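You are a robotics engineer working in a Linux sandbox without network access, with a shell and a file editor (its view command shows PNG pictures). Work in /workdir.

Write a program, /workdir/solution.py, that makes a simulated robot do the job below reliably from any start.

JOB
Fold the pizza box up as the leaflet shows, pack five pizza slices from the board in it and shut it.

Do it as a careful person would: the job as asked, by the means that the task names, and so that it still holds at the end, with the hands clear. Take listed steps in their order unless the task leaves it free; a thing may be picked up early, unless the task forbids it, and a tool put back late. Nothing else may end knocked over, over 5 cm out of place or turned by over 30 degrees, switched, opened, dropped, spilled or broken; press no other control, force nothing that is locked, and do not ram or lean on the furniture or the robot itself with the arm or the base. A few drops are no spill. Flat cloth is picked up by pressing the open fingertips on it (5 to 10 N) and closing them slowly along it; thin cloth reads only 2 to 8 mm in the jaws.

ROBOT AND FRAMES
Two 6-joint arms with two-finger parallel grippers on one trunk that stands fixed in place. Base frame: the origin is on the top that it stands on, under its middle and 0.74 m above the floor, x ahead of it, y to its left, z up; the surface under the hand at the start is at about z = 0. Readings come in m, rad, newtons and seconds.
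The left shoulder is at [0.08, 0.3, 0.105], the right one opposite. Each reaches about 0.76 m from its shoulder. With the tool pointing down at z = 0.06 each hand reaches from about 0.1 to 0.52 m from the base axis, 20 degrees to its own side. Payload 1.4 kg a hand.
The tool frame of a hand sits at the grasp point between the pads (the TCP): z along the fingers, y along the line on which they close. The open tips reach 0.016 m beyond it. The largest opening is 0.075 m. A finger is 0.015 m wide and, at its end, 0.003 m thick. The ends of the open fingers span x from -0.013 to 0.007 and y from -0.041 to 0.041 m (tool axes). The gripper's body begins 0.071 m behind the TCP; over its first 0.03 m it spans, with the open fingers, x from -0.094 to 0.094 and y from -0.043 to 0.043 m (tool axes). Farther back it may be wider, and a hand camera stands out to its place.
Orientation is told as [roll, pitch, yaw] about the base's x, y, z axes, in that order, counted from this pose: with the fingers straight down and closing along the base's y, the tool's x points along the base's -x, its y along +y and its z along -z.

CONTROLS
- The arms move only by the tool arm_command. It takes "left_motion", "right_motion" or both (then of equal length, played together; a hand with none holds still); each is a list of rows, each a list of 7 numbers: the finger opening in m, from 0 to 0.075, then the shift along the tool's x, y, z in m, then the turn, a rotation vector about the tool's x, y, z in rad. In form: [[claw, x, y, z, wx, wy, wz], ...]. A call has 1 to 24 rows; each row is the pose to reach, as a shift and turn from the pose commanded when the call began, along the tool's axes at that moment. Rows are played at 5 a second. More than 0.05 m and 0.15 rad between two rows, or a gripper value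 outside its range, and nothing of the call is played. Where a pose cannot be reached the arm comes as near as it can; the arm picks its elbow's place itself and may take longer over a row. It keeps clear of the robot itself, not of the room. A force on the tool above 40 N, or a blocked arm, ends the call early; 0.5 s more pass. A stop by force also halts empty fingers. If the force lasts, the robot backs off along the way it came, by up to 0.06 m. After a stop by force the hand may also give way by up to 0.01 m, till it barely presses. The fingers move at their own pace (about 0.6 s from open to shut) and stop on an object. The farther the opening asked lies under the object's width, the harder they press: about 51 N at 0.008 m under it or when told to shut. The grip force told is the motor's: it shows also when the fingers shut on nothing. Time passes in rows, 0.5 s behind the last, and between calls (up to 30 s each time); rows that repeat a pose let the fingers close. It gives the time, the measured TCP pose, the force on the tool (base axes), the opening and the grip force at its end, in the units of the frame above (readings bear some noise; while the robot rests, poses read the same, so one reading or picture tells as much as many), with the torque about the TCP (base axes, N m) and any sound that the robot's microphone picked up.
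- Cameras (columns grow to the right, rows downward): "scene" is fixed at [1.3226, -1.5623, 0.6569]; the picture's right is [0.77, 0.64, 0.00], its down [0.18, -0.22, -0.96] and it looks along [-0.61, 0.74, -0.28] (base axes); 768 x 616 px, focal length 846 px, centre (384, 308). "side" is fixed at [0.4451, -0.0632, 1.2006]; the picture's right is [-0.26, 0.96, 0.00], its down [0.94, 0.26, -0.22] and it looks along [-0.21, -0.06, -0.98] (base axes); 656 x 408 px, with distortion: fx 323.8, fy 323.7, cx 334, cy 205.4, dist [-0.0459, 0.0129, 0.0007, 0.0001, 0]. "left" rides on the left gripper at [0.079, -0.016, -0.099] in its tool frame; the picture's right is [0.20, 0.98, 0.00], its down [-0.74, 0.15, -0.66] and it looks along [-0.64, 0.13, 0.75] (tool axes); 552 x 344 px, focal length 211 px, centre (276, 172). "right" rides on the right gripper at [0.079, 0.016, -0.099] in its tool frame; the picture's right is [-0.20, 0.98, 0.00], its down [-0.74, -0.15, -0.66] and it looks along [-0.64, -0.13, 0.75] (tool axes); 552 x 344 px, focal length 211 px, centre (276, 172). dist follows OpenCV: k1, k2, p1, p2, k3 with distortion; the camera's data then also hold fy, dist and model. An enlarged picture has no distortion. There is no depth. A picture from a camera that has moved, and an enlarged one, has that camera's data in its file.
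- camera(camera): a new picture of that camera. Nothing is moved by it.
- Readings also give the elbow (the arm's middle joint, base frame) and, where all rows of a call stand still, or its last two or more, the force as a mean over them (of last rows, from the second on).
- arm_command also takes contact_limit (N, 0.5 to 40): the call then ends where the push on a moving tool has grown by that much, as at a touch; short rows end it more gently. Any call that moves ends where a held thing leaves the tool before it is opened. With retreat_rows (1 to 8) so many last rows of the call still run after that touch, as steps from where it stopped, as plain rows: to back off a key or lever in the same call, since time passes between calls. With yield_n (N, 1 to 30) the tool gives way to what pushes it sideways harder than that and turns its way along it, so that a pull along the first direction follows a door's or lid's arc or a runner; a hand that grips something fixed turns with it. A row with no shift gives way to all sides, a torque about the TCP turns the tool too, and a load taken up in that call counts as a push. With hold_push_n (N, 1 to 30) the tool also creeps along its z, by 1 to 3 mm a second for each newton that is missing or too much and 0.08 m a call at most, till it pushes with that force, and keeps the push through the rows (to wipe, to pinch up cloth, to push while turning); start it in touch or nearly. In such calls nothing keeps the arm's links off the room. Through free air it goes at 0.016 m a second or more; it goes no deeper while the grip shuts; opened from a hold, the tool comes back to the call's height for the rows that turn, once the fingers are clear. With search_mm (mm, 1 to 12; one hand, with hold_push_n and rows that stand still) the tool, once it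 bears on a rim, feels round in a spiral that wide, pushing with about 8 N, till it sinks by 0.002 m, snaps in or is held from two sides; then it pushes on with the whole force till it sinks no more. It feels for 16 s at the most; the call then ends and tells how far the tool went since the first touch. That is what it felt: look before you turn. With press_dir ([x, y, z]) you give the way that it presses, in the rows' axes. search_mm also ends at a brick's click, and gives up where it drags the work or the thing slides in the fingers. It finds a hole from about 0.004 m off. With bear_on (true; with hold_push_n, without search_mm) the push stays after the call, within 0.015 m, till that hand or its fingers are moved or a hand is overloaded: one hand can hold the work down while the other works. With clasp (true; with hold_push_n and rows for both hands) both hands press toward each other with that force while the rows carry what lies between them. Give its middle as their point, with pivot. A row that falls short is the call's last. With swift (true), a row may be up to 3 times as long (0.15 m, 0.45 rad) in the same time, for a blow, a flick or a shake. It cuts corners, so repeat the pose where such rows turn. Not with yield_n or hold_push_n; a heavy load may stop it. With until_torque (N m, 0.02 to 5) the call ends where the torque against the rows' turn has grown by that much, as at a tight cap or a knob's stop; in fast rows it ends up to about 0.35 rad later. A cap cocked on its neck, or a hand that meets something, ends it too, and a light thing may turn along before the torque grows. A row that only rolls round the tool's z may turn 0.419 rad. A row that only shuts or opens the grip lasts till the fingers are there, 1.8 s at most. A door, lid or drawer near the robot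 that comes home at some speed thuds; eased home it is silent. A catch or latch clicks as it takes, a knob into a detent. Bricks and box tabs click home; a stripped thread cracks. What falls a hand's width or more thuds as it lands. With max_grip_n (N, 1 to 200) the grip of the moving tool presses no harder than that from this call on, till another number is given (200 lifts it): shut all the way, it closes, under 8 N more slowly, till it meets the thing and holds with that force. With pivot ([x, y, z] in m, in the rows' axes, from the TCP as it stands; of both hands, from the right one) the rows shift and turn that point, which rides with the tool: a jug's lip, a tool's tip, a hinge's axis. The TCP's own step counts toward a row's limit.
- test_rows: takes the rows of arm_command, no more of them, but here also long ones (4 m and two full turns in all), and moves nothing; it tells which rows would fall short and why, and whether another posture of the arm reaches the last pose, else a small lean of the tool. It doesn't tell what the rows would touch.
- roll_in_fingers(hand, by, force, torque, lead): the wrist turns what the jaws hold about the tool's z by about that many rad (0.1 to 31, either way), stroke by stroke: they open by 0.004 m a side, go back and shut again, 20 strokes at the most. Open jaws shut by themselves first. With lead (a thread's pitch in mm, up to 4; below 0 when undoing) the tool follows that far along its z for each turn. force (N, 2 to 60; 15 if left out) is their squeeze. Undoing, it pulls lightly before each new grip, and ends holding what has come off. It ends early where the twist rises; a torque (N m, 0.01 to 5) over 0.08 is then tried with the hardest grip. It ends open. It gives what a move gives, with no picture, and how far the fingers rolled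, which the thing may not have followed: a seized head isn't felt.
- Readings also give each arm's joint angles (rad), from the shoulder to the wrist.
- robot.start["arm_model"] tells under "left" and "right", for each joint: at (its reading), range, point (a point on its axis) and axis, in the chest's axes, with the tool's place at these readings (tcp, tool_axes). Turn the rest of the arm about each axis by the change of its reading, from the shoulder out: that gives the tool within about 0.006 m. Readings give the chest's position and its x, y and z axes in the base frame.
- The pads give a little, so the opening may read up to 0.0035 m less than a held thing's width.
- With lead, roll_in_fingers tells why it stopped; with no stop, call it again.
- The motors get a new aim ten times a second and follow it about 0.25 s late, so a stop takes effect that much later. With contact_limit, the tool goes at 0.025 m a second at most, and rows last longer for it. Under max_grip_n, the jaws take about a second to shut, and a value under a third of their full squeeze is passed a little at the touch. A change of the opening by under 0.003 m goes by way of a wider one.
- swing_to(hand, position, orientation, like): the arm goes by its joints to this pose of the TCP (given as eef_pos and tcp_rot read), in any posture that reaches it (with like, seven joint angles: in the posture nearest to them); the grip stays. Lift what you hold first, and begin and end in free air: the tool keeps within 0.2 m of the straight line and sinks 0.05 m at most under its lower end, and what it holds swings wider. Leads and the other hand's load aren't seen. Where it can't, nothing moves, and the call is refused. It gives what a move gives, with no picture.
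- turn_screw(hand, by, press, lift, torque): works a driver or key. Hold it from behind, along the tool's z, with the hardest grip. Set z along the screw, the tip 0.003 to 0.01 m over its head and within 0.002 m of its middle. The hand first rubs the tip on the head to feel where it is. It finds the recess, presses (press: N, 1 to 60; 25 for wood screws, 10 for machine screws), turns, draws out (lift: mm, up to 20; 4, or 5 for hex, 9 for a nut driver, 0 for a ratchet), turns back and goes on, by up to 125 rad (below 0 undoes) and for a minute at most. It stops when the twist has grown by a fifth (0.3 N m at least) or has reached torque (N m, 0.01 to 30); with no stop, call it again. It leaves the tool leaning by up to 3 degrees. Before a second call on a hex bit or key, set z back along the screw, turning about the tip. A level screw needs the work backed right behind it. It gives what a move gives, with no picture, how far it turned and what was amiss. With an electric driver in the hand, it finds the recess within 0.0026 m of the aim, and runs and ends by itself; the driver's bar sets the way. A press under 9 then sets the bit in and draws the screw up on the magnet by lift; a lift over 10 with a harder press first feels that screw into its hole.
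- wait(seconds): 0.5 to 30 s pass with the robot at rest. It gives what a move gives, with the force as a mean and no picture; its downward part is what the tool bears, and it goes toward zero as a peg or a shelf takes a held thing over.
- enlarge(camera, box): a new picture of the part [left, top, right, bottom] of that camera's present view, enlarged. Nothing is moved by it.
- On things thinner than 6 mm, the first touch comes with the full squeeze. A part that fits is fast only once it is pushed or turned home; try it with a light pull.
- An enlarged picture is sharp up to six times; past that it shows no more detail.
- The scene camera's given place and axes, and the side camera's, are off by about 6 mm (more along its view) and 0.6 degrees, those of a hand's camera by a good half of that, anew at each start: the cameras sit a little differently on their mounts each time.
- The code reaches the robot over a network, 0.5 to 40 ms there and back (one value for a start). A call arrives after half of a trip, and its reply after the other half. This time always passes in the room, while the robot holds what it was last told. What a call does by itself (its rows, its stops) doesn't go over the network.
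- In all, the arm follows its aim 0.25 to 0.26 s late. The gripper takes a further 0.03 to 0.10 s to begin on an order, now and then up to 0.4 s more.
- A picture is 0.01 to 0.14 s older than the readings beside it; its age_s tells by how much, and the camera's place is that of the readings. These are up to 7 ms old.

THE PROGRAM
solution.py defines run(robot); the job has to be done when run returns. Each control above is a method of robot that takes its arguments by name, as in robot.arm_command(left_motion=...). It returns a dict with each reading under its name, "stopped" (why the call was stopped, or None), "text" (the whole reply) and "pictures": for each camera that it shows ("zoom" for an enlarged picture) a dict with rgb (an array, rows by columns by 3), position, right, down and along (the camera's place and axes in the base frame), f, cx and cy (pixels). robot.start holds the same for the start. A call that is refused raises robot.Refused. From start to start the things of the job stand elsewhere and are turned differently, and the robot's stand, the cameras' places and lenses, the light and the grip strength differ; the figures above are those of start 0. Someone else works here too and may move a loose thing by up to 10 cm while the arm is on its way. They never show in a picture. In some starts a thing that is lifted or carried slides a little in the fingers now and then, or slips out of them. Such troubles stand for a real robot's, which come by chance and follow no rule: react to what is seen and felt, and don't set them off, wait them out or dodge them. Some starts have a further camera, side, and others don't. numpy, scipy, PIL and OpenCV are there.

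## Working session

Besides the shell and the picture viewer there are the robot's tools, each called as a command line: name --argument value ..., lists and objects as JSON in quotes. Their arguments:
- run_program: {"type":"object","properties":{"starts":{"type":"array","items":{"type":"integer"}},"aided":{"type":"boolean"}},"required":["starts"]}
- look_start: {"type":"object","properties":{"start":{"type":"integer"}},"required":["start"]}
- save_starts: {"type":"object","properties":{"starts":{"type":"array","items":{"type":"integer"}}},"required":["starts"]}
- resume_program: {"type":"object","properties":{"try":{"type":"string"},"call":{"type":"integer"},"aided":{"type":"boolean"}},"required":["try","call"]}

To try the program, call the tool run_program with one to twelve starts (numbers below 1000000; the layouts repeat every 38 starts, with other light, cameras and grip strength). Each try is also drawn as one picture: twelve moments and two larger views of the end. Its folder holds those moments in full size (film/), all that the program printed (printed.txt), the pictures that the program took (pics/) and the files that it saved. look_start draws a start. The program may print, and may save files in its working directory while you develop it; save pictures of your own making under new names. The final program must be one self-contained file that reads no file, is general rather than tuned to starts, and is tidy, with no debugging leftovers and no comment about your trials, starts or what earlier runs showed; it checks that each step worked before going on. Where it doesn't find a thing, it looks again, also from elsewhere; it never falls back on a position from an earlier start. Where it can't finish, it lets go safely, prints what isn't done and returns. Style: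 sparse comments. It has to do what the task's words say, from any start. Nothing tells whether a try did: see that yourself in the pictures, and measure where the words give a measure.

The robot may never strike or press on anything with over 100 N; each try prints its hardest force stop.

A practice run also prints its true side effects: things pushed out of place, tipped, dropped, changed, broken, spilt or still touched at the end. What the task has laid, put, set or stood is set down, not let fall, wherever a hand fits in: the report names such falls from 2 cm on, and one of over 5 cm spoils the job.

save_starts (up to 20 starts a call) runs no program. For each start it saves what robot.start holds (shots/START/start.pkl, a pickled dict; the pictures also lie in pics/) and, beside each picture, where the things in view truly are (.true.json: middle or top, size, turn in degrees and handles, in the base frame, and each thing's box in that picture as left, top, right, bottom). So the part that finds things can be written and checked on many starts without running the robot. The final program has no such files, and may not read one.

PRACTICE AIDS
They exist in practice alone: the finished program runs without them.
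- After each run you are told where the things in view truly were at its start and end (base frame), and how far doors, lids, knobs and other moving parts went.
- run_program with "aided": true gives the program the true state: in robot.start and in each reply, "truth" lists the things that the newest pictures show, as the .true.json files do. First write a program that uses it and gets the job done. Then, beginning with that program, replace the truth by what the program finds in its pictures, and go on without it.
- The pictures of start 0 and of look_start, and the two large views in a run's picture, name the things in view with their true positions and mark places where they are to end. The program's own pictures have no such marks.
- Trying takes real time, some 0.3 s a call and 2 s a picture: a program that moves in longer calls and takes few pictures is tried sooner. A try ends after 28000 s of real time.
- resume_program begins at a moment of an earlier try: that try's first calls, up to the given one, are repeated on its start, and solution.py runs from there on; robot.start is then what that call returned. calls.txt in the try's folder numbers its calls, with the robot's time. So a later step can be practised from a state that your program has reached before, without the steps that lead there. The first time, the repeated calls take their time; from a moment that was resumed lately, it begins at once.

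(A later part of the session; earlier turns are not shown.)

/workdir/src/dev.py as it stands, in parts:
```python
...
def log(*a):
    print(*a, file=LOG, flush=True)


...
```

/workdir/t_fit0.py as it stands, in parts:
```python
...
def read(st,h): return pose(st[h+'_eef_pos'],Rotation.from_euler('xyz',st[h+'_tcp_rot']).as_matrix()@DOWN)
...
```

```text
truly, at the start (base frame, m): pizza box middle [0.252, 0.087, 0.002], turned 77.0 degrees; pizza slice middle [0.39, 0.374, 0.022], turned -142.0 degrees; pizza box inside top [0.25, 0.088, 0.003], turned 77.0 degrees; pizza slice middle [0.51, 0.287, 0.022], turned -140.0 degrees; pizza slice middle [0.578, 0.335, 0.022], turned -147.0 degrees; pizza slice middle [0.449, 0.423, 0.022], turned -145.0 degrees; pizza slice middle [0.512, 0.468, 0.022], turned -141.0 degrees; pizza box left front ear middle [0.32, -0.083, 0.002], turned to -0.0 degrees (shut 90.0, open 0.0); pizza box right lid wing middle [0.083, 0.27, 0.002], turned to 0.0 degrees (shut 90.0, open 0.0); pizza box right back ear middle [0.185, 0.257, 0.002], turned to 0.0 degrees (shut 90.0, open 0.0); pizza box left side middle [0.218, -0.06, 0.002], turned to 0.0 degrees (shut 90.0, open 0.0); pizza box right side middle [0.286, 0.235, 0.002], turned to 0.0 degrees (shut 90.0, open 0.0); pizza box inner wall middle [0.407, 0.052, 0.002], turned to -0.0 degrees (shut 90.0, open 0.0); pizza box wall top middle [0.38, 0.058, 0.002], turned to -0.0 degrees (shut 90.0, open 0.0); pizza box front wall middle [0.353, 0.064, 0.002], turned to -0.0 degrees (shut 90.0, open 0.0); board middle [0.494, 0.363, 0.006], turned -143.0 degrees
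truly, at the end (base frame, m): pizza box middle [0.205, 0.117, 0.002], turned 75.0 degrees; pizza slice middle [0.39, 0.374, 0.022], turned -142.0 degrees; pizza box inside top [0.204, 0.117, 0.003], turned 75.0 degrees; pizza slice middle [0.51, 0.287, 0.022], turned -140.0 degrees; pizza slice middle [0.578, 0.335, 0.022], turned -147.0 degrees; pizza slice middle [0.449, 0.423, 0.022], turned -145.0 degrees; pizza slice middle [0.512, 0.468, 0.022], turned -141.0 degrees; pizza box wall top middle [0.332, 0.083, 0.002], turned to 2.5 degrees (shut 90.0, open 0.0); pizza box front wall middle [0.306, 0.09, 0.002], turned to -0.0 degrees (shut 90.0, open 0.0); pizza box inner wall middle [0.359, 0.076, 0.003], turned to -0.4 degrees (shut 90.0, open 0.0); pizza box right front ear middle [0.345, 0.236, 0.002], turned to 0.4 degrees (shut 90.0, open 0.0); pizza box right side middle [0.244, 0.263, 0.002], turned to 0.2 degrees (shut 90.0, open 0.0); pizza box left front ear middle [0.268, -0.056, 0.003], turned to -0.1 degrees (shut 90.0, open 0.0); pizza box left side middle [0.167, -0.029, 0.003], turned to 4.4 degrees (shut 90.0, open 0.0); pizza box back wall middle [0.105, 0.143, 0.002], turned to 0.0 degrees (shut 90.0, open 0.0); pizza box right back ear middle [0.144, 0.289, 0.002], turned to 0.3 degrees (shut 90.0, open 0.0)
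truly, parts that move: pizza box left front ear turns from 90 (shut) to 0 (open) degrees: -0 at the start, -0.1 to -0 on the way, -0.1 at the end; pizza box right lid wing turns from 90 (shut) to 0 (open) degrees: 0 at the start, 0 to 0.1 on the way, 0.1 at the end; pizza box right back ear turns from 90 (shut) to 0 (open) degrees: 0 at the start, 0 to 0.3 on the way, 0.3 at the end; pizza box left side turns from 90 (shut) to 0 (open) degrees: 0 at the start, 0 to 16.9 on the way, 4.4 at the end; pizza box right side turns from 90 (shut) to 0 (open) degrees: 0 at the start, 0 to 0.2 on the way, 0.2 at the end; pizza box inner wall turns from 90 (shut) to 0 (open) degrees: -0 at the start, -0.4 to -0 on the way, -0.4 at the end; pizza box wall top turns from 90 (shut) to 0 (open) degrees: -0 at the start, -0 to 2.5 on the way, 2.5 at the end; pizza box front wall turns from 90 (shut) to 0 (open) degrees: -0 at the start, -0.1 to 0.5 on the way, -0 at the end

start 6: the program ran to its end; ended at 130 s after 91 calls; force stops 2, the hardest at 40 N; side effects: none; picture: runs/041_start6/film.png
truly, at the start (base frame, m): pizza box middle [0.224, 0.055, 0.002], turned 51.0 degrees; pizza slice middle [0.565, 0.341, 0.022], turned 60.0 degrees; pizza box inside top [0.223, 0.056, 0.003], turned 51.0 degrees; pizza slice middle [0.529, 0.273, 0.022], turned 57.0 degrees; pizza slice middle [0.376, 0.305, 0.022], turned 55.0 degrees; pizza slice middle [0.42, 0.376, 0.022], turned 62.0 degrees; pizza slice middle [0.488, 0.208, 0.022], turned 61.0 degrees; board middle [0.465, 0.311, 0.006], turned 59.0 degrees; pizza box right side middle [0.319, 0.173, 0.002], turned to 0.0 degrees (shut 90.0, open 0.0); pizza box right back ear middle [0.238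, 0.237, 0.002], turned to 0.0 degrees (shut 90.0, open 0.0); pizza box right front ear middle [0.4, 0.107, 0.002], turned to -0.0 degrees (shut 90.0, open 0.0); pizza box right lid wing middle [0.152, 0.293, 0.002], turned to 0.0 degrees (shut 90.0, open 0.0); pizza box left front ear middle [0.211, -0.129, 0.002], turned to -0.0 degrees (shut 90.0, open 0.0); pizza box inner wall middle [0.348, -0.045, 0.002], turned to -0.0 degrees (shut 90.0, open 0.0); pizza box wall top middle [0.327, -0.028, 0.002], turned to -0.0 degrees (shut 90.0, open 0.0); pizza box front wall middle [0.305, -0.01, 0.002], turned to -0.0 degrees (shut 90.0, open 0.0)
truly, at the end (base frame, m): pizza box middle [0.216, 0.062, 0.002], turned 52.0 degrees; pizza slice middle [0.565, 0.341, 0.022], turned 60.0 degrees; pizza box inside top [0.215, 0.063, 0.003], turned 52.0 degrees; pizza slice middle [0.529, 0.273, 0.022], turned 57.0 degrees; pizza slice middle [0.376, 0.305, 0.022], turned 55.0 degrees; pizza slice middle [0.42, 0.376, 0.022], turned 62.0 degrees; pizza slice middle [0.488, 0.208, 0.022], turned 61.0 degrees; pizza box right side middle [0.309, 0.18, 0.009], turned to 17.5 degrees (shut 90.0, open 0.0); pizza box right front ear middle [0.391, 0.115, 0.009], turned to 0.0 degrees (shut 90.0, open 0.0); pizza box right back ear middle [0.228, 0.244, 0.009], turned to 0.3 degrees (shut 90.0, open 0.0); pizza box front wall middle [0.298, -0.002, 0.002], turned to 0.2 degrees (shut 90.0, open 0.0); pizza box back wall middle [0.135, 0.127, 0.002], turned to 0.1 degrees (shut 90.0, open 0.0); board middle [0.465, 0.311, 0.006], turned 59.0 degrees; pizza box wall top middle [0.319, -0.019, 0.003], turned to 15.5 degrees (shut 90.0, open 0.0); pizza box right lid wing middle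 [0.142, 0.3, 0.002], turned to 0.1 degrees (shut 90.0, open 0.0); pizza box inner wall middle [0.34, -0.035, 0.01], turned to 0.6 degrees (shut 90.0, open 0.0)
truly, parts that move: pizza box right side turns from 90 (shut) to 0 (open) degrees: 0 at the start, 0 to 18.7 on the way, 17.5 at the end; pizza box right back ear turns from 90 (shut) to 0 (open) degrees: 0 at the start, 0 to 0.3 on the way, 0.3 at the end; pizza box right front ear turns from 90 (shut) to 0 (open) degrees: -0 at the start, -0 to -0 on the way, 0 at the end; pizza box right lid wing turns from 90 (shut) to 0 (open) degrees: 0 at the start, 0 to 0.1 on the way, 0.1 at the end; pizza box left front ear turns from 90 (shut) to 0 (open) degrees: -0 at the start, -0 to 0.2 on the way, 0.2 at the end; pizza box inner wall turns from 90 (shut) to 0 (open) degrees: -0 at the start, -0 to 0.6 on the way, 0.6 at the end; pizza box wall top turns from 90 (shut) to 0 (open) degrees: -0 at the start, -0 to 15.5 on the way, 15.5 at the end; pizza box front wall turns from 90 (shut) to 0 (open) degrees: -0 at the start, -0.1 to 0.2 on the way, 0.2 at the end

start 11: the program ran to its end; ended at 163 s after 115 calls; force stops 3, the hardest at 40 N; side effects: none; picture: runs/041_start11/film.png
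truly, at the start (base frame, m): pizza box middle [0.254, 0.164, 0.002], turned 95.0 degrees; pizza slice middle [0.116, 0.543, 0.022], turned 65.0 degrees; pizza box inside top [0.253, 0.164, 0.003], turned 95.0 degrees; pizza slice middle [0.242, 0.465, 0.022], turned 71.0 degrees; pizza slice middle [0.297, 0.609, 0.022], turned 70.0 degrees; pizza slice middle [0.149, 0.62, 0.022], turned 72.0 degrees; pizza slice middle [0.272, 0.536, 0.022], turned 67.0 degrees; board middle [0.203, 0.563, 0.006], turned 69.0 degrees; pizza box right back ear middle [0.139, 0.306, 0.002], turned to 0.0 degrees (shut 90.0, open 0.0); pizza box right lid wing middle [0.038, 0.287, 0.002], turned to 0.0 degrees (shut 90.0, open 0.0); pizza box left front ear middle [0.371, 0.022, 0.002], turned to -0.0 degrees (shut 90.0, open 0.0); pizza box left side middle [0.267, 0.013, 0.002], turned to 0.0 degrees (shut 90.0, open 0.0); pizza box right side middle [0.242, 0.314, 0.002], turned to 0.0 degrees (shut 90.0, open 0.0); pizza box left back ear middle [0.164, 0.005, 0.002], turned to 0.0 degrees (shut 90.0, open 0.0); pizza box right front ear middle [0.347, 0.323, 0.002], turned to -0.0 degrees (shut 90.0, open 0.0)
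truly, at the end (base frame, m): pizza box middle [0.235, 0.184, 0.002], turned 94.0 degrees; pizza slice middle [0.116, 0.543, 0.022], turned 65.0 degrees; pizza box inside top [0.233, 0.184, 0.003], turned 94.0 degrees; pizza slice middle [0.242, 0.465, 0.022], turned 71.0 degrees; pizza slice middle [0.297, 0.609, 0.022], turned 70.0 degrees; pizza slice middle [0.149, 0.62, 0.022], turned 72.0 degrees; pizza slice middle [0.272, 0.536, 0.022], turned 67.0 degrees; pizza box inner wall middle [0.393, 0.195, 0.002], turned to -0.5 degrees (shut 90.0, open 0.0); pizza box wall top middle [0.366, 0.193, 0.002], turned to 0.9 degrees (shut 90.0, open 0.0); pizza box front wall middle [0.338, 0.191, 0.002], turned to -0.0 degrees (shut 90.0, open 0.0); pizza box right front ear middle [0.329, 0.342, 0.005], turned to 0.3 degrees (shut 90.0, open 0.0); pizza box right side middle [0.225, 0.335, 0.005], turned to 7.3 degrees (shut 90.0, open 0.0); pizza box left front ear middle [0.35, 0.041, 0.004], turned to 0.2 degrees (shut 90.0, open 0.0); pizza box left side middle [0.245, 0.034, 0.004], turned to 4.6 degrees (shut 90.0, open 0.0); pizza box back wall middle [0.131, 0.177, 0.002], turned to -0.0 degrees (shut 90.0, open 0.0); pizza box right back ear middle [0.122, 0.328, 0.005], turned to 0.4 degrees (shut 90.0, open 0.0)
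truly, parts that move: pizza box right back ear turns from 90 (shut) to 0 (open) degrees: 0 at the start, 0 to 0.4 on the way, 0.4 at the end; pizza box right lid wing turns from 90 (shut) to 0 (open) degrees: 0 at the start, 0 to 0.2 on the way, 0.2 at the end; pizza box left front ear turns from 90 (shut) to 0 (open) degrees: -0 at the start, -0 to 0.2 on the way, 0.2 at the end; pizza box left side turns from 90 (shut) to 0 (open) degrees: 0 at the start, 0 to 18 on the way, 4.6 at the end; pizza box right side turns from 90 (shut) to 0 (open) degrees: 0 at the start, 0 to 17.4 on the way, 7.3 at the end; pizza box left back ear turns from 90 (shut) to 0 (open) degrees: 0 at the start, 0 to 0.3 on the way, 0.3 at the end; pizza box right front ear turns from 90 (shut) to 0 (open) degrees: -0 at the start, -0 to 0.4 on the way, 0.3 at the end; pizza box front wall turns from 90 (shut) to 0 (open) degrees: -0 at the start, -0.1 to 0.6 on the way, -0 at the end

start 14: the program crashed; ended at 1 s after 1 calls; force stops 0; side effects: none; picture: runs/041_start14/film.png
truly, at the start (base frame, m): pizza box middle [0.262, 0.204, 0.002], turned 96.0 degrees; pizza slice middle [0.276, 0.615, 0.022], turned 96.0 degrees; pizza box inside top [0.261, 0.204, 0.003], turned 96.0 degrees; pizza slice middle [0.287, 0.538, 0.022], turned 93.0 degrees; pizza slice middle [0.291, 0.461, 0.022], turned 97.0 degrees; pizza slice middle [0.139, 0.559, 0.022], turned 98.0 degrees; pizza slice middle [0.144, 0.476, 0.022], turned 91.0 degrees; pizza box inner wall middle [0.42, 0.222, 0.002], turned to -0.0 degrees (shut 90.0, open 0.0); pizza box wall top middle [0.393, 0.219, 0.002], turned to -0.0 degrees (shut 90.0, open 0.0); pizza box front wall middle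 [0.365, 0.216, 0.002], turned to -0.0 degrees (shut 90.0, open 0.0); pizza box right front ear middle [0.35, 0.366, 0.002], turned to -0.0 degrees (shut 90.0, open 0.0); pizza box right side middle [0.245, 0.354, 0.002], turned to 0.0 degrees (shut 90.0, open 0.0); pizza box left front ear middle [0.383, 0.066, 0.002], turned to -0.0 degrees (shut 90.0, open 0.0); pizza box right back ear middle [0.143, 0.343, 0.002], turned to 0.0 degrees (shut 90.0, open 0.0); pizza box back wall middle [0.159, 0.192, 0.002], turned to -0.0 degrees (shut 90.0, open 0.0); pizza box left side middle [0.279, 0.054, 0.002], turned to 0.0 degrees (shut 90.0, open 0.0)
truly, at the end (base frame, m): pizza box middle [0.262, 0.204, 0.002], turned 96.0 degrees; pizza slice middle [0.276, 0.615, 0.022], turned 96.0 degrees; pizza box inside top [0.261, 0.204, 0.003], turned 96.0 degrees; pizza slice middle [0.287, 0.538, 0.022], turned 93.0 degrees; pizza slice middle [0.291, 0.461, 0.022], turned 97.0 degrees; pizza slice middle [0.139, 0.559, 0.022], turned 98.0 degrees; pizza slice middle [0.144, 0.476, 0.022], turned 91.0 degrees; pizza box inner wall middle [0.42, 0.222, 0.002], turned to -0.0 degrees (shut 90.0, open 0.0); pizza box wall top middle [0.393, 0.219, 0.002], turned to -0.0 degrees (shut 90.0, open 0.0); pizza box front wall middle [0.365, 0.216, 0.002], turned to -0.0 degrees (shut 90.0, open 0.0); pizza box right front ear middle [0.35, 0.366, 0.002], turned to -0.0 degrees (shut 90.0, open 0.0); pizza box right side middle [0.245, 0.354, 0.002], turned to 0.0 degrees (shut 90.0, open 0.0); pizza box left front ear middle [0.383, 0.066, 0.002], turned to -0.0 degrees (shut 90.0, open 0.0); pizza box right back ear middle [0.143, 0.343, 0.002], turned to 0.0 degrees (shut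 90.0, open 0.0); pizza box back wall middle [0.159, 0.192, 0.002], turned to -0.0 degrees (shut 90.0, open 0.0); pizza box left side middle [0.279, 0.054, 0.002], turned to 0.0 degrees (shut 90.0, open 0.0)
truly, parts that move: pizza box inner wall turns from 90 (shut) to 0 (open) degrees: -0 at the start, -0 to -0 on the way, -0 at the end; pizza box wall top turns from 90 (shut) to 0 (open) degrees: -0 at the start, -0 to -0 on the way, -0 at the end; pizza box front wall turns from 90 (shut) to 0 (open) degrees: -0 at the start, -0 to -0 on the way, -0 at the end; pizza box right front ear turns from 90 (shut) to 0 (open) degrees: -0 at the start, -0 to -0 on the way, -0 at the end; pizza box right side turns from 90 (shut) to 0 (open) degrees: 0 at the start, 0 to 0 on the way, 0 at the end; pizza box left front ear turns from 90 (shut) to 0 (open) degrees: -0 at the start, -0 to -0 on the way, -0 at the end; pizza box right back ear turns from 90 (shut) to 0 (open) degrees: 0 at the start, 0 to 0 on the way, 0 at the end; pizza box back wall turns from 90 (shut) to 0 (open) degrees: -0 at the start, -0 to -0 on the way, -0 at the end
Traceback (most recent call last):
  File "solution.py", line 2122, in run
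    g.site = true_site()
             ~~~~~~~~~^^
  File "solution.py", line 1902, in true_site
    return Site(np.eye(4), vec(1, 1), flat_pose(*b['centre'][:2], rad(b['yaw'])), [true_slice(t) for t in TRUTH['slices']])
                                                 ~^^^^^^^^^^
TypeError: 'NoneType' object is not subscriptable

start 2: the program ran to its end; ended at 100 s after 60 calls; force stops 0; side effects: none; picture: runs/041_start2/film.png
truly, at the start (base frame, m): pizza box middle [0.431, -0.309, 0.002], turned 103.0 degrees; pizza slice middle [0.482, 0.127, 0.022], turned 144.0 degrees; pizza box inside top [0.43, -0.309, 0.003], turned 103.0 degrees; pizza slice middle [0.423, 0.175, 0.022], turned 140.0 degrees; pizza slice middle [0.372, 0.028, 0.022], turned 138.0 degrees; pizza slice middle [0.359, 0.219, 0.022], turned 143.0 degrees; pizza slice middle [0.307, 0.08, 0.022], turned 145.0 degrees; pizza box back wall middle [0.33, -0.331, 0.002], turned to -0.0 degrees (shut 90.0, open 0.0); pizza box right side middle [0.398, -0.161, 0.002], turned to 0.0 degrees (shut 90.0, open 0.0); pizza box front wall middle [0.533, -0.286, 0.002], turned to -0.0 degrees (shut 90.0, open 0.0); pizza box right back ear middle [0.298, -0.184, 0.002], turned to 0.0 degrees (shut 90.0, open 0.0); pizza box wall top middle [0.56, -0.28, 0.002], turned to -0.0 degrees (shut 90.0, open 0.0); board middle [0.377, 0.116, 0.006], turned 142.0 degrees; pizza box lid middle [0.234, -0.353, 0.002], turned to 0.0 degrees (shut 90.0, open 0.0); pizza box left side middle [0.464, -0.456, 0.002], turned to 0.0 degrees (shut 90.0, open 0.0); pizza box left back ear middle [0.364, -0.479, 0.002], turned to 0.0 degrees (shut 90.0, open 0.0)
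truly, at the end (base frame, m): pizza box middle [0.431, -0.307, 0.002], turned 102.0 degrees; pizza slice middle [0.482, 0.127, 0.022], turned 144.0 degrees; pizza box inside top [0.429, -0.307, 0.003], turned 102.0 degrees; pizza slice middle [0.423, 0.175, 0.022], turned 140.0 degrees; pizza slice middle [0.372, 0.028, 0.022], turned 138.0 degrees; pizza slice middle [0.359, 0.219, 0.022], turned 143.0 degrees; pizza slice middle [0.307, 0.08, 0.022], turned 145.0 degrees; pizza box left lid wing middle [0.26, -0.488, 0.005], turned to 10.5 degrees (shut 90.0, open 0.0); pizza box left back ear middle [0.362, -0.476, 0.005], turned to 0.3 degrees (shut 90.0, open 0.0); board middle [0.377, 0.116, 0.006], turned 142.0 degrees; pizza box lid middle [0.233, -0.35, 0.002], turned to 0.1 degrees (shut 90.0, open 0.0); pizza box back wall middle [0.329, -0.329, 0.002], turned to -0.1 degrees (shut 90.0, open 0.0); pizza box lid flap middle [0.141, -0.37, 0.002], turned to 0.2 degrees (shut 90.0, open 0.0); pizza box left side middle [0.463, -0.455, 0.005], turned to 7.5 degrees (shut 90.0, open 0.0); pizza box right lid wing middle [0.2, -0.213, 0.002], turned to 0.4 degrees (shut 90.0, open 0.0); pizza box left front ear middle [0.565, -0.432, 0.005], turned to -0.0 degrees (shut 90.0, open 0.0)
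truly, parts that move: pizza box back wall turns from 90 (shut) to 0 (open) degrees: -0 at the start, -0.1 to 0.2 on the way, -0.1 at the end; pizza box right side turns from 90 (shut) to 0 (open) degrees: 0 at the start, 0 to 20.2 on the way, 6.7 at the end; pizza box front wall turns from 90 (shut) to 0 (open) degrees: -0 at the start, -0 to 0.7 on the way, 0.6 at the end; pizza box right back ear turns from 90 (shut) to 0 (open) degrees: 0 at the start, 0 to 0.2 on the way, 0.2 at the end; pizza box wall top turns from 90 (shut) to 0 (open) degrees: -0 at the start, -0 to -0 on the way, -0 at the end; pizza box lid turns from 90 (shut) to 0 (open) degrees: 0 at the start, -0.1 to 0.1 on the way, 0.1 at the end; pizza box left side turns from 90 (shut) to 0 (open) degrees: 0 at the start, 0 to 7.5 on the way, 7.5 at the end; pizza box left back ear turns from 90 (shut) to 0 (open) degrees: 0 at the start, 0 to 0.3 on the way, 0.3 at the end

start 7: the program ran to its end; ended at 183 s after 117 calls; force stops 3, the hardest at 52 N; side effects: none; picture: runs/041_start7/film.png
truly, at the start (base frame, m): pizza box middle [0.348, -0.143, 0.002], turned 82.0 degrees; pizza slice middle [0.326, 0.349, 0.022], turned -136.0 degrees; pizza box inside top [0.346, -0.143, 0.003], turned 82.0 degrees; pizza slice middle [0.267, 0.299, 0.022], turned -140.0 degrees; pizza slice middle [0.403, 0.222, 0.022], turned -142.0 degrees; pizza slice middle [0.213, 0.244, 0.022], turned -137.0 degrees; pizza slice middle [0.34, 0.168, 0.022], turned -135.0 degrees; pizza box left front ear middle [0.432, -0.306, 0.002], turned to -0.0 degrees (shut 90.0, open 0.0); pizza box left side middle [0.328, -0.293, 0.002], turned to 0.0 degrees (shut 90.0, open 0.0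); board middle [0.317, 0.243, 0.006], turned -138.0 degrees; pizza box front wall middle [0.451, -0.156, 0.002], turned to -0.0 degrees (shut 90.0, open 0.0); pizza box wall top middle [0.478, -0.16, 0.002], turned to -0.0 degrees (shut 90.0, open 0.0); pizza box inner wall middle [0.505, -0.164, 0.002], turned to -0.0 degrees (shut 90.0, open 0.0); pizza box left back ear middle [0.226, -0.279, 0.002], turned to 0.0 degrees (shut 90.0, open 0.0); pizza box back wall middle [0.245, -0.129, 0.002], turned to -0.0 degrees (shut 90.0, open 0.0); pizza box left lid wing middle [0.126, -0.255, 0.002], turned to 0.0 degrees (shut 90.0, open 0.0)
truly, at the end (base frame, m): pizza box middle [0.28, -0.155, 0.002], turned 78.0 degrees; pizza slice middle [0.326, 0.349, 0.022], turned -136.0 degrees; pizza box inside top [0.278, -0.154, 0.003], turned 78.0 degrees; pizza slice middle [0.267, 0.299, 0.022], turned -140.0 degrees; pizza slice middle [0.403, 0.222, 0.022], turned -142.0 degrees; pizza slice middle [0.213, 0.244, 0.022], turned -137.0 degrees; pizza slice middle [0.34, 0.168, 0.022], turned -135.0 degrees; pizza box inner wall middle [0.435, -0.187, 0.002], turned to 0.8 degrees (shut 90.0, open 0.0); pizza box wall top middle [0.409, -0.182, 0.002], turned to -0.2 degrees (shut 90.0, open 0.0); pizza box front wall middle [0.381, -0.176, 0.002], turned to -0.3 degrees (shut 90.0, open 0.0); pizza box left front ear middle [0.352, -0.324, 0.002], turned to 0.3 degrees (shut 90.0, open 0.0); board middle [0.317, 0.243, 0.006], turned -138.0 degrees; pizza box left side middle [0.249, -0.303, 0.002], turned to 0.3 degrees (shut 90.0, open 0.0); pizza box right front ear middle [0.413, -0.029, 0.009], turned to -0.1 degrees (shut 90.0, open 0.0); pizza box right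 side middle [0.31, -0.008, 0.009], turned to 16.3 degrees (shut 90.0, open 0.0); pizza box back wall middle [0.178, -0.134, 0.002], turned to 0.1 degrees (shut 90.0, open 0.0)
truly, parts that move: pizza box left front ear turns from 90 (shut) to 0 (open) degrees: -0 at the start, -0 to 0.4 on the way, 0.3 at the end; pizza box left side turns from 90 (shut) to 0 (open) degrees: 0 at the start, 0 to 0.3 on the way, 0.3 at the end; pizza box front wall turns from 90 (shut) to 0 (open) degrees: -0 at the start, -0.3 to 0.4 on the way, -0.3 at the end; pizza box wall top turns from 90 (shut) to 0 (open) degrees: -0 at the start, -0.3 to 8.7 on the way, -0.2 at the end; pizza box inner wall turns from 90 (shut) to 0 (open) degrees: -0 at the start, -0.8 to 8 on the way, 0.8 at the end; pizza box left back ear turns from 90 (shut) to 0 (open) degrees: 0 at the start, 0 to 0.4 on the way, 0.4 at the end; pizza box back wall turns from 90 (shut) to 0 (open) degrees: -0 at the start, -0.1 to 0.2 on the way, 0.1 at the end; pizza box left lid wing turns from 90 (shut) to 0 (open) degrees: 0 at the start, 0 to 0.5 on the way, 0.5 at the end

start 12: the program ran to its end; ended at 93 s after 63 calls; force stops 3, the hardest at 40 N; side effects: none; picture: runs/041_start12/film.png
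truly, at the start (base frame, m): pizza box middle [0.427, -0.24, 0.002], turned 89.0 degrees; pizza slice middle [0.306, 0.034, 0.022], turned 25.0 degrees; pizza box inside top [0.425, -0.239, 0.003], turned 89.0 degrees; pizza slice middle [0.273, 0.179, 0.022], turned 19.0 degrees; pizza slice middle [0.35, 0.21, 0.022], turned 26.0 degrees; pizza slice middle [0.377, 0.063, 0.022], turned 21.0 degrees; pizza slice middle [0.446, 0.097, 0.022], turned 24.0 degrees; pizza box back wall middle [0.323, -0.238, 0.002], turned to -0.0 degrees (shut 90.0, open 0.0); pizza box left side middle [0.425, -0.391, 0.002], turned to 0.0 degrees (shut 90.0, open 0.0); pizza box left back ear middle [0.321, -0.389, 0.002], turned to 0.0 degrees (shut 90.0, open 0.0); pizza box front wall middle [0.531, -0.241, 0.002], turned to -0.0 degrees (shut 90.0, open 0.0); pizza box left front ear middle [0.529, -0.392, 0.002], turned to 0.0 degrees (shut 90.0, open 0.0); pizza box wall top middle [0.559, -0.242, 0.002], turned to -0.0 degrees (shut 90.0, open 0.0); board middle [0.347, 0.132, 0.006], turned 23.0 degrees; pizza box lid middle [0.225, -0.236, 0.002], turned to 0.0 degrees (shut 90.0, open 0.0); pizza box inner wall middle [0.586, -0.242, 0.002], turned to -0.0 degrees (shut 90.0, open 0.0)
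truly, at the end (base frame, m): pizza box middle [0.426, -0.253, 0.002], turned 89.0 degrees; pizza slice middle [0.306, 0.034, 0.022], turned 25.0 degrees; pizza box inside top [0.424, -0.253, 0.003], turned 89.0 degrees; pizza slice middle [0.273, 0.179, 0.022], turned 19.0 degrees; pizza slice middle [0.35, 0.21, 0.022], turned 26.0 degrees; pizza slice middle [0.377, 0.063, 0.022], turned 21.0 degrees; pizza slice middle [0.446, 0.097, 0.022], turned 24.0 degrees; pizza box left side middle [0.423, -0.404, 0.002], turned to 0.2 degrees (shut 90.0, open 0.0); pizza box left back ear middle [0.319, -0.402, 0.002], turned to 0.3 degrees (shut 90.0, open 0.0); pizza box left front ear middle [0.528, -0.406, 0.002], turned to 0.3 degrees (shut 90.0, open 0.0); board middle [0.347, 0.132, 0.006], turned 23.0 degrees; pizza box front wall middle [0.53, -0.255, 0.002], turned to 0.1 degrees (shut 90.0, open 0.0); pizza box back wall middle [0.322, -0.251, 0.002], turned to 0.0 degrees (shut 90.0, open 0.0); pizza box wall top middle [0.557, -0.256, 0.002], turned to -0.1 degrees (shut 90.0, open 0.0); pizza box left lid wing middle [0.218, -0.39, 0.002], turned to 0.0 degrees (shut 90.0, open 0.0); pizza box inner wall middle [0.585, -0.257, 0.002], turned to -0.1 degrees (shut 90.0, open 0.0)
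truly, parts that move: pizza box back wall turns from 90 (shut) to 0 (open) degrees: -0 at the start, -0 to 0.2 on the way, 0 at the end; pizza box left side turns from 90 (shut) to 0 (open) degrees: 0 at the start, 0 to 0.2 on the way, 0.2 at the end; pizza box left back ear turns from 90 (shut) to 0 (open) degrees: 0 at the start, 0 to 0.3 on the way, 0.3 at the end; pizza box front wall turns from 90 (shut) to 0 (open) degrees: -0 at the start, -0 to 1.1 on the way, 0.1 at the end; pizza box left front ear turns from 90 (shut) to 0 (open) degrees: 0 at the start, 0 to 0.3 on the way, 0.3 at the end; pizza box wall top turns from 90 (shut) to 0 (open) degrees: -0 at the start, -0.1 to -0 on the way, -0.1 at the end; pizza box lid turns from 90 (shut) to 0 (open) degrees: 0 at the start, -0.2 to 0 on the way, -0.1 at the end; pizza box inner wall turns from 90 (shut) to 0 (open) degrees: -0 at the start, -0.1 to -0 on the way, -0.1 at the end

start 15: the program ran to its end; ended at 182 s after 115 calls; force stops 4, the hardest at 58 N; side effects: none; picture: runs/041_start15/film.png
truly, at the start (base frame, m): pizza box middle [0.339, -0.239, 0.002], turned 78.0 degrees; pizza slice middle [0.331, 0.037, 0.022], turned 4.0 degrees; pizza box inside top [0.337, -0.239, 0.003], turned 78.0 degrees; pizza slice middle [0.407, 0.049, 0.022], turned 7.0 degrees; pizza slice middle [0.254, 0.03, 0.022], turned 8.0 degrees; pizza slice middle [0.265, 0.178, 0.022], turned 2.0 degrees; pizza slice middle [0.348, 0.185, 0.022], turned 9.0 degrees; pizza box front wall middle [0.441, -0.261, 0.002], turned to -0.0 degrees (shut 90.0, open 0.0); pizza box wall top middle [0.468, -0.266, 0.002], turned to 0.0 degrees (shut 90.0, open 0.0); pizza box inner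 wall middle [0.494, -0.272, 0.002], turned to 0.0 degrees (shut 90.0, open 0.0); pizza box left front ear middle [0.41, -0.409, 0.002], turned to -0.0 degrees (shut 90.0, open 0.0); pizza box left side middle [0.308, -0.387, 0.002], turned to 0.0 degrees (shut 90.0, open 0.0); pizza box back wall middle [0.237, -0.218, 0.002], turned to 0.0 degrees (shut 90.0, open 0.0); board middle [0.323, 0.111, 0.006], turned 6.0 degrees; pizza box right front ear middle [0.473, -0.113, 0.002], turned to -0.0 degrees (shut 90.0, open 0.0); pizza box left back ear middle [0.207, -0.365, 0.002], turned to 0.0 degrees (shut 90.0, open 0.0)
truly, at the end (base frame, m): pizza box middle [0.245, -0.256, 0.002], turned 80.0 degrees; pizza slice middle [0.331, 0.037, 0.022], turned 4.0 degrees; pizza box inside top [0.243, -0.255, 0.003], turned 80.0 degrees; pizza slice middle [0.407, 0.049, 0.022], turned 7.0 degrees; pizza slice middle [0.254, 0.031, 0.022], turned 8.0 degrees; pizza slice middle [0.265, 0.179, 0.022], turned 2.0 degrees; pizza slice middle [0.347, 0.186, 0.022], turned 9.0 degrees; pizza box inner wall middle [0.401, -0.284, 0.007], turned to -0.4 degrees (shut 90.0, open 0.0); pizza box wall top middle [0.374, -0.279, 0.002], turned to 10.8 degrees (shut 90.0, open 0.0); pizza box front wall middle [0.347, -0.274, 0.002], turned to -0.1 degrees (shut 90.0, open 0.0); board middle [0.322, 0.112, 0.006], turned 6.0 degrees; pizza box left front ear middle [0.321, -0.423, 0.003], turned to 0.3 degrees (shut 90.0, open 0.0); pizza box right front ear middle [0.375, -0.126, 0.004], turned to 0.0 degrees (shut 90.0, open 0.0); pizza box left side middle [0.218, -0.404, 0.003], turned to 4.0 degrees (shut 90.0, open 0.0); pizza box right side middle [0.272, -0.107, 0.004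], turned to 4.9 degrees (shut 90.0, open 0.0); pizza box back wall middle [0.143, -0.237, 0.002], turned to 0.0 degrees (shut 90.0, open 0.0)
truly, parts that move: pizza box front wall turns from 90 (shut) to 0 (open) degrees: -0 at the start, -0.2 to 0.4 on the way, -0.1 at the end; pizza box wall top turns from 90 (shut) to 0 (open) degrees: 0 at the start, 0 to 10.8 on the way, 10.8 at the end; pizza box inner wall turns from 90 (shut) to 0 (open) degrees: 0 at the start, -0.6 to 0 on the way, -0.4 at the end; pizza box left front ear turns from 90 (shut) to 0 (open) degrees: -0 at the start, -0 to 0.3 on the way, 0.3 at the end; pizza box left side turns from 90 (shut) to 0 (open) degrees: 0 at the start, 0 to 19 on the way, 4 at the end; pizza box back wall turns from 90 (shut) to 0 (open) degrees: 0 at the start, -0.2 to 0.1 on the way, 0 at the end; pizza box right front ear turns from 90 (shut) to 0 (open) degrees: -0 at the start, -0 to -0 on the way, 0 at the end; pizza box left back ear turns from 90 (shut) to 0 (open) degrees: 0 at the start, 0 to 0.4 on the way, 0.4 at the end

start 17: the program crashed; ended at 52 s after 23 calls; force stops 0; side effects: none; picture: runs/041_start17/film.png
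truly, at the start (base frame, m): pizza box middle [0.322, -0.333, 0.002], turned 74.0 degrees; pizza slice middle [0.271, 0.13, 0.022], turned -99.0 degrees; pizza box inside top [0.321, -0.332, 0.003], turned 74.0 degrees; pizza slice middle [0.283, 0.206, 0.022], turned -95.0 degrees; pizza slice middle [0.424, 0.161, 0.022], turned -101.0 degrees; pizza slice middle [0.412, 0.079, 0.022], turned -94.0 degrees; pizza slice middle [0.266, 0.053, 0.022], turned -96.0 degrees; pizza box front wall middle [0.422, -0.361, 0.002], turned to -0.0 degrees (shut 90.0, open 0.0); pizza box wall top middle [0.449, -0.368, 0.002], turned to -0.0 degrees (shut 90.0, open 0.0); pizza box right front ear middle [0.464, -0.216, 0.002], turned to -0.0 degrees (shut 90.0, open 0.0); pizza box inner wall middle [0.475, -0.376, 0.002], turned to -0.0 degrees (shut 90.0, open 0.0); pizza box right side middle [0.363, -0.187, 0.002], turned to 0.0 degrees (shut 90.0, open 0.0); board middle [0.346, 0.12, 0.006], turned -97.0 degrees; pizza box back wall middle [0.222, -0.304, 0.002], turned to -0.0 degrees (shut 90.0, open 0.0); pizza box right back ear middle [0.264, -0.159, 0.002], turned to 0.0 degrees (shut 90.0, open 0.0); pizza box left front ear middle [0.382, -0.506, 0.002], turned to -0.0 degrees (shut 90.0, open 0.0)
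truly, at the end (base frame, m): pizza box middle [0.322, -0.333, 0.002], turned 74.0 degrees; pizza slice middle [0.271, 0.13, 0.022], turned -99.0 degrees; pizza box inside top [0.321, -0.332, 0.003], turned 74.0 degrees; pizza slice middle [0.283, 0.206, 0.022], turned -95.0 degrees; pizza slice middle [0.424, 0.161, 0.022], turned -101.0 degrees; pizza slice middle [0.412, 0.079, 0.022], turned -94.0 degrees; pizza slice middle [0.266, 0.053, 0.022], turned -96.0 degrees; pizza box lid middle [0.128, -0.278, 0.002], turned to 0.0 degrees (shut 90.0, open 0.0); pizza box back wall middle [0.222, -0.304, 0.002], turned to -0.0 degrees (shut 90.0, open 0.0); pizza box right lid wing middle [0.163, -0.141, 0.002], turned to 0.0 degrees (shut 90.0, open 0.0); pizza box right back ear middle [0.264, -0.159, 0.002], turned to 0.0 degrees (shut 90.0, open 0.0); pizza box lid flap middle [0.037, -0.252, 0.002], turned to 0.0 degrees (shut 90.0, open 0.0); pizza box left side middle [0.281, -0.478, 0.002], turned to 0.0 degrees (shut 90.0, open 0.0); pizza box left lid wing middle [0.086, -0.413, 0.002], turned to 0.0 degrees (shut 90.0, open 0.0); pizza box left back ear middle [0.182, -0.45, 0.002], turned to 0.0 degrees (shut 90.0, open 0.0); pizza box right side middle [0.363, -0.187, 0.002], turned to 0.0 degrees (shut 90.0, open 0.0)
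truly, parts that move: pizza box front wall turns from 90 (shut) to 0 (open) degrees: -0 at the start, -0 to -0 on the way, -0 at the end; pizza box wall top turns from 90 (shut) to 0 (open) degrees: -0 at the start, -0 to -0 on the way, -0 at the end; pizza box right front ear turns from 90 (shut) to 0 (open) degrees: -0 at the start, -0 to -0 on the way, -0 at the end; pizza box inner wall turns from 90 (shut) to 0 (open) degrees: -0 at the start, -0 to -0 on the way, -0 at the end; pizza box right side turns from 90 (shut) to 0 (open) degrees: 0 at the start, 0 to 0 on the way, 0 at the end; pizza box back wall turns from 90 (shut) to 0 (open) degrees: -0 at the start, -0 to -0 on the way, -0 at the end; pizza box right back ear turns from 90 (shut) to 0 (open) degrees: 0 at the start, 0 to 0 on the way, 0 at the end; pizza box left front ear turns from 90 (shut) to 0 (open) degrees: -0 at the start, -0 to -0 on the way, -0 at the end
Traceback (most recent call last):
  File "solution.py", line 2125, in run
    for v in g.calibration_views(h):
             ~~~~~~~~~~~~~~~~~~~^^^
  File "solution.py", line 1794, in calibration_views
    view = self.peer(hand, spot, 0.21, roll, tilt)
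  File "solution.py", line 1780, in peer
    self.travel(hand, Step(Ts[i], OPEN))
    ~~~~~~~~~~~^^^^^^^^^^^^^^^^^^^^^^^^^
  File "solution.py", line 1330, in travel
    self.move(hand, *steps, pace=0.045 if load is None else 0.03, rest=1, **({} if load is not None else {'max_grip_n': 200}))
    ~~~~~~~~~^^^^^^^^^^^^^^^^^^^^^^^^^^^^^^^^^^^^^^^^^^^^^^^^^^^^^^^^^^^^^^^^^^^^^^^^^^^^^^^^^^^^^^^^^^^^^^^^^^^^^^^^^^^^^^^^^
  File "solution.py", line 836, in move
    raise Snag(reply['stopped'] or 'out of reach')
<run_path>.Snag: out of reach
```

```bash
cd /workdir; cat > t_pry.py <<'E'
import sys,re,glob
rows=[]
for d in sorted(glob.glob(f'runs/{sys.argv[1]}_start*')):
    for b in open(d+'/log.txt').read().split('\n# ')[1:]:
        if b.startswith("('pry'"):
            ls=b.split('\n')
            head=re.match(r"\('pry', '(\S+)'\) (\w)\w+ (\w+)",ls[0])
            t=[l for l in ls if 'tip=' in l and ' w=' in l]
            n=head[1] if head[1]!='inner' else 'rim'
            cells=[]
            for l in t[1:-1]:
                a=re.search(re.escape(n)+r'=(\S+)',l)
                cells.append(re.search(r' w=(\S+)',l)[1]+'/F'+re.search(r'F=\S+?,\S+?,(\S+)',l)[1]+'/g'+re.search(r'g=(\S+)',l)[1]+(f'<{a[1]}>' if a else ''))
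            a=re.findall(re.escape(n)+r'=(\S+)',b)
            rows.append(f"{head[3]} {d[14:]:>2} {head[1]:5} {head[2]} {' '.join(cells)} -> {a[-1] if a else 0} {'STOP' if 'SNAG' in b else ''}")
print('\n'.join(sorted(rows)))
E
python3 t_pry.py 041; grep TEXT runs/041_start17/log.txt
```

```text
V0  0 side+ r 74/F29/g0 60/F26/g7 60/F27/g12<4> 60/F27/g11<10> 59/F26/g9<13> 59/F24/g8<15> 6/F2/g0<2> -> 2 
V0  2 wing- r 74/F31/g0 64/F30/g8 62/F30/g9<6> 62/F28/g15<12> 62/F28/g14<17> 61/F26/g11<21> 32/F10/g0<10> -> 10 
V0  4 side+ r 74/F30/g0 63/F31/g13 63/F29/g11<8> 62/F26/g9<14> 62/F27/g8<17> 62/F27/g14<20> 40/F9/g0<13> -> 13 
V0  5 side- l 74/F29/g0 61/F28/g8 61/F30/g11<4> 61/F29/g10<10> 60/F28/g8<14> 60/F28/g12<17> 29/F10/g0<4> -> 4 
V0  6 side+ l 74/F30/g0 66/F29/g7 65/F30/g10<5> 65/F31/g8<11> 64/F30/g11<16> 64/F28/g9<19> 42/F10/g0 -> 19 
V0  7 inner r 74/F32/g0 60/F29/g13 60/F28/g10<3> 60/F27/g10<6> 59/F24/g8<7> 59/F25/g8 3/F15/g0<1> -> 1 
V0 11 side+ l 74/F34/g0 69/F32/g7 64/F29/g12<4> 63/F30/g12<10> 63/F32/g10<14> 62/F30/g8<17> 33/F7/g0<7> -> 7 
V0 15 side+ r 74/F32/g0 62/F28/g7 60/F32/g9<4> 60/F30/g8<10> 60/F30/g15<14> 60/F28/g14<17> 11/F4/g0<5> -> 5 
V1  1 side+ r 74/F31/g0 67/F29/g13 47/F10/g0<28> -> 28 
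V1  4 side- r 74/F30/g0 67/F29/g8 30/F7/g0<14> -> 14 
V1  5 inner l 74/F27/g0 68/F30/g15 37/F10/g0 -> 0 
V1  7 side- r  -> 0 STOP
V1 11 inner l 74/F28/g0 69/F30/g7 39/F12/g0 -> 0 
V1 15 side- r  -> 0 STOP
V2  1 side- r 74/F32/g0 65/F32/g16 50/F17/g2<55> -> 26 
V2  5 side+ l 74/F32/g0 -> 0 STOP
V2  7 inner r 74/F31/g0 53/F28/g2 0/F13/g14 -> 0 
V2  7 side+ r 74/F30/g0 62/F29/g16 38/F12/g0<17> -> 17 
V2 11 side+ l 74/F31/g0 -> 0 STOP
V2 15 wing+ r 74/F28/g0 -> 13 STOP
V3  0 side+ r 74/F29/g0 66/F30/g6 0/F2/g26 -> 0 
V3  1 inner r 74/F34/g0 62/F31/g20 37/F9/g0<13> -> 13 
V3  5 inner l 74/F30/g0 60/F29/g15 18/F6/g0 -> 0 
V3  6 side+ l  -> 0 STOP
V3  7 side- r 74/F32/g0 70/F31/g7 21/F4/g0 -> 0 
V3 11 side- l 74/F32/g0 65/F30/g6 16/F5/g0 -> 0 
V3 15 inner r 74/F32/g0 56/F30/g10 25/F9/g0 -> 0 
V4  0 side- r 74/F29/g0 68/F29/g4 56/F26/g0 18/F4/g0 -> 0 
V4  5 side+ l  -> 0 STOP
V4  6 side- l 74/F30/g0 67/F29/g1 56/F27/g0 16/F4/g0 -> 0 
V4  7 wing+ r 74/F30/g0 67/F27/g0 56/F24/g0 17/F13/g0 -> 0 
V4 11 inner l 73/F30/g0 67/F29/g0 56/F23/g0 18/F10/g0 -> 0 
V4 12 side+ r 74/F30/g0 68/F31/g4 59/F29/g10<16> 27/F10/g0<3> -> 3 
V4 15 side- r  -> 0 STOP
V5  0 inner r 74/F31/g0 -> 0 STOP
V5  4 side+ r 74/F31/g0 65/F30/g14 28/F14/g0<3> -> 3 
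V5  5 inner l 74/F29/g0 -> 2 STOP
V5  6 inner r 75/F31/g0 70/F33/g12 15/F7/g0<16> -> 16 
V5  7 inner r 74/F32/g0 -> 0 STOP
V5 11 side+ l 73/F30/g0 -> 0 STOP
V5 12 side- r  -> 0 STOP
V5 15 inner r 74/F30/g0 -> 0 STOP
V6  0 side+ r 74/F35/g0 51/F28/g5 48/F28/g14<3> 48/F26/g13<8> 47/F25/g12<11> 46/F24/g15<13> 11/F4/g0<0> -> 0 
V6  2 side+ r 74/F38/g0 60/F34/g11 59/F33/g13<3> 59/F30/g15<9> 58/F29/g13<14> 58/F30/g15<20> 29/F8/g0<7> -> 7 
V6  4 side- r 74/F33/g0 56/F29/g8 53/F30/g10<4> 53/F28/g16<9> 52/F27/g15<13> 52/F26/g13<18> 18/F4/g0<2> -> 2 
V6  6 side+ l  -> 0 STOP
V6  7 side- r  -> 0 STOP
V6 11 side- l 73/F35/g0 53/F28/g12 52/F30/g13<4> 52/F29/g15<9> 52/F27/g13<13> 51/F25/g15<18> 22/F6/g0<5> -> 5 
V6 12 side- r  -> 0 STOP
V6 15 side- r 73/F32/g0 59/F30/g6 56/F28/g14<4> 56/F28/g12<8> 56/F27/g11<14> 56/F25/g16<19> 26/F6/g0<4> -> 4 
V7  0 inner r 74/F34/g0 59/F29/g9 0/F2/g0<9> -> 9 
V7  2 side- r 73/F36/g0 68/F38/g9 31/F12/g0<8> -> 8 
V7  4 inner r 74/F35/g0 62/F31/g8 37/F12/g0<12> -> 12 
V7  5 side+ l  -> 0 STOP
V7  6 side- l 74/F34/g0 70/F38/g8 40/F15/g0<12> -> 12 
V7  7 wing+ r 74/F36/g0 59/F32/g8 0/F10/g8 -> 0 
V7 11 inner l  -> 0 STOP
V7 12 side- r  -> 0 STOP
V7 15 inner r 74/F34/g0 58/F31/g7 41/F16/g0<11> -> 11 
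   TEXT left hand out of reach, approached as far as the arm can: row 14 (row 14: the arm would meet the other arm; short by 0.003 m and 0.052 rad)
```

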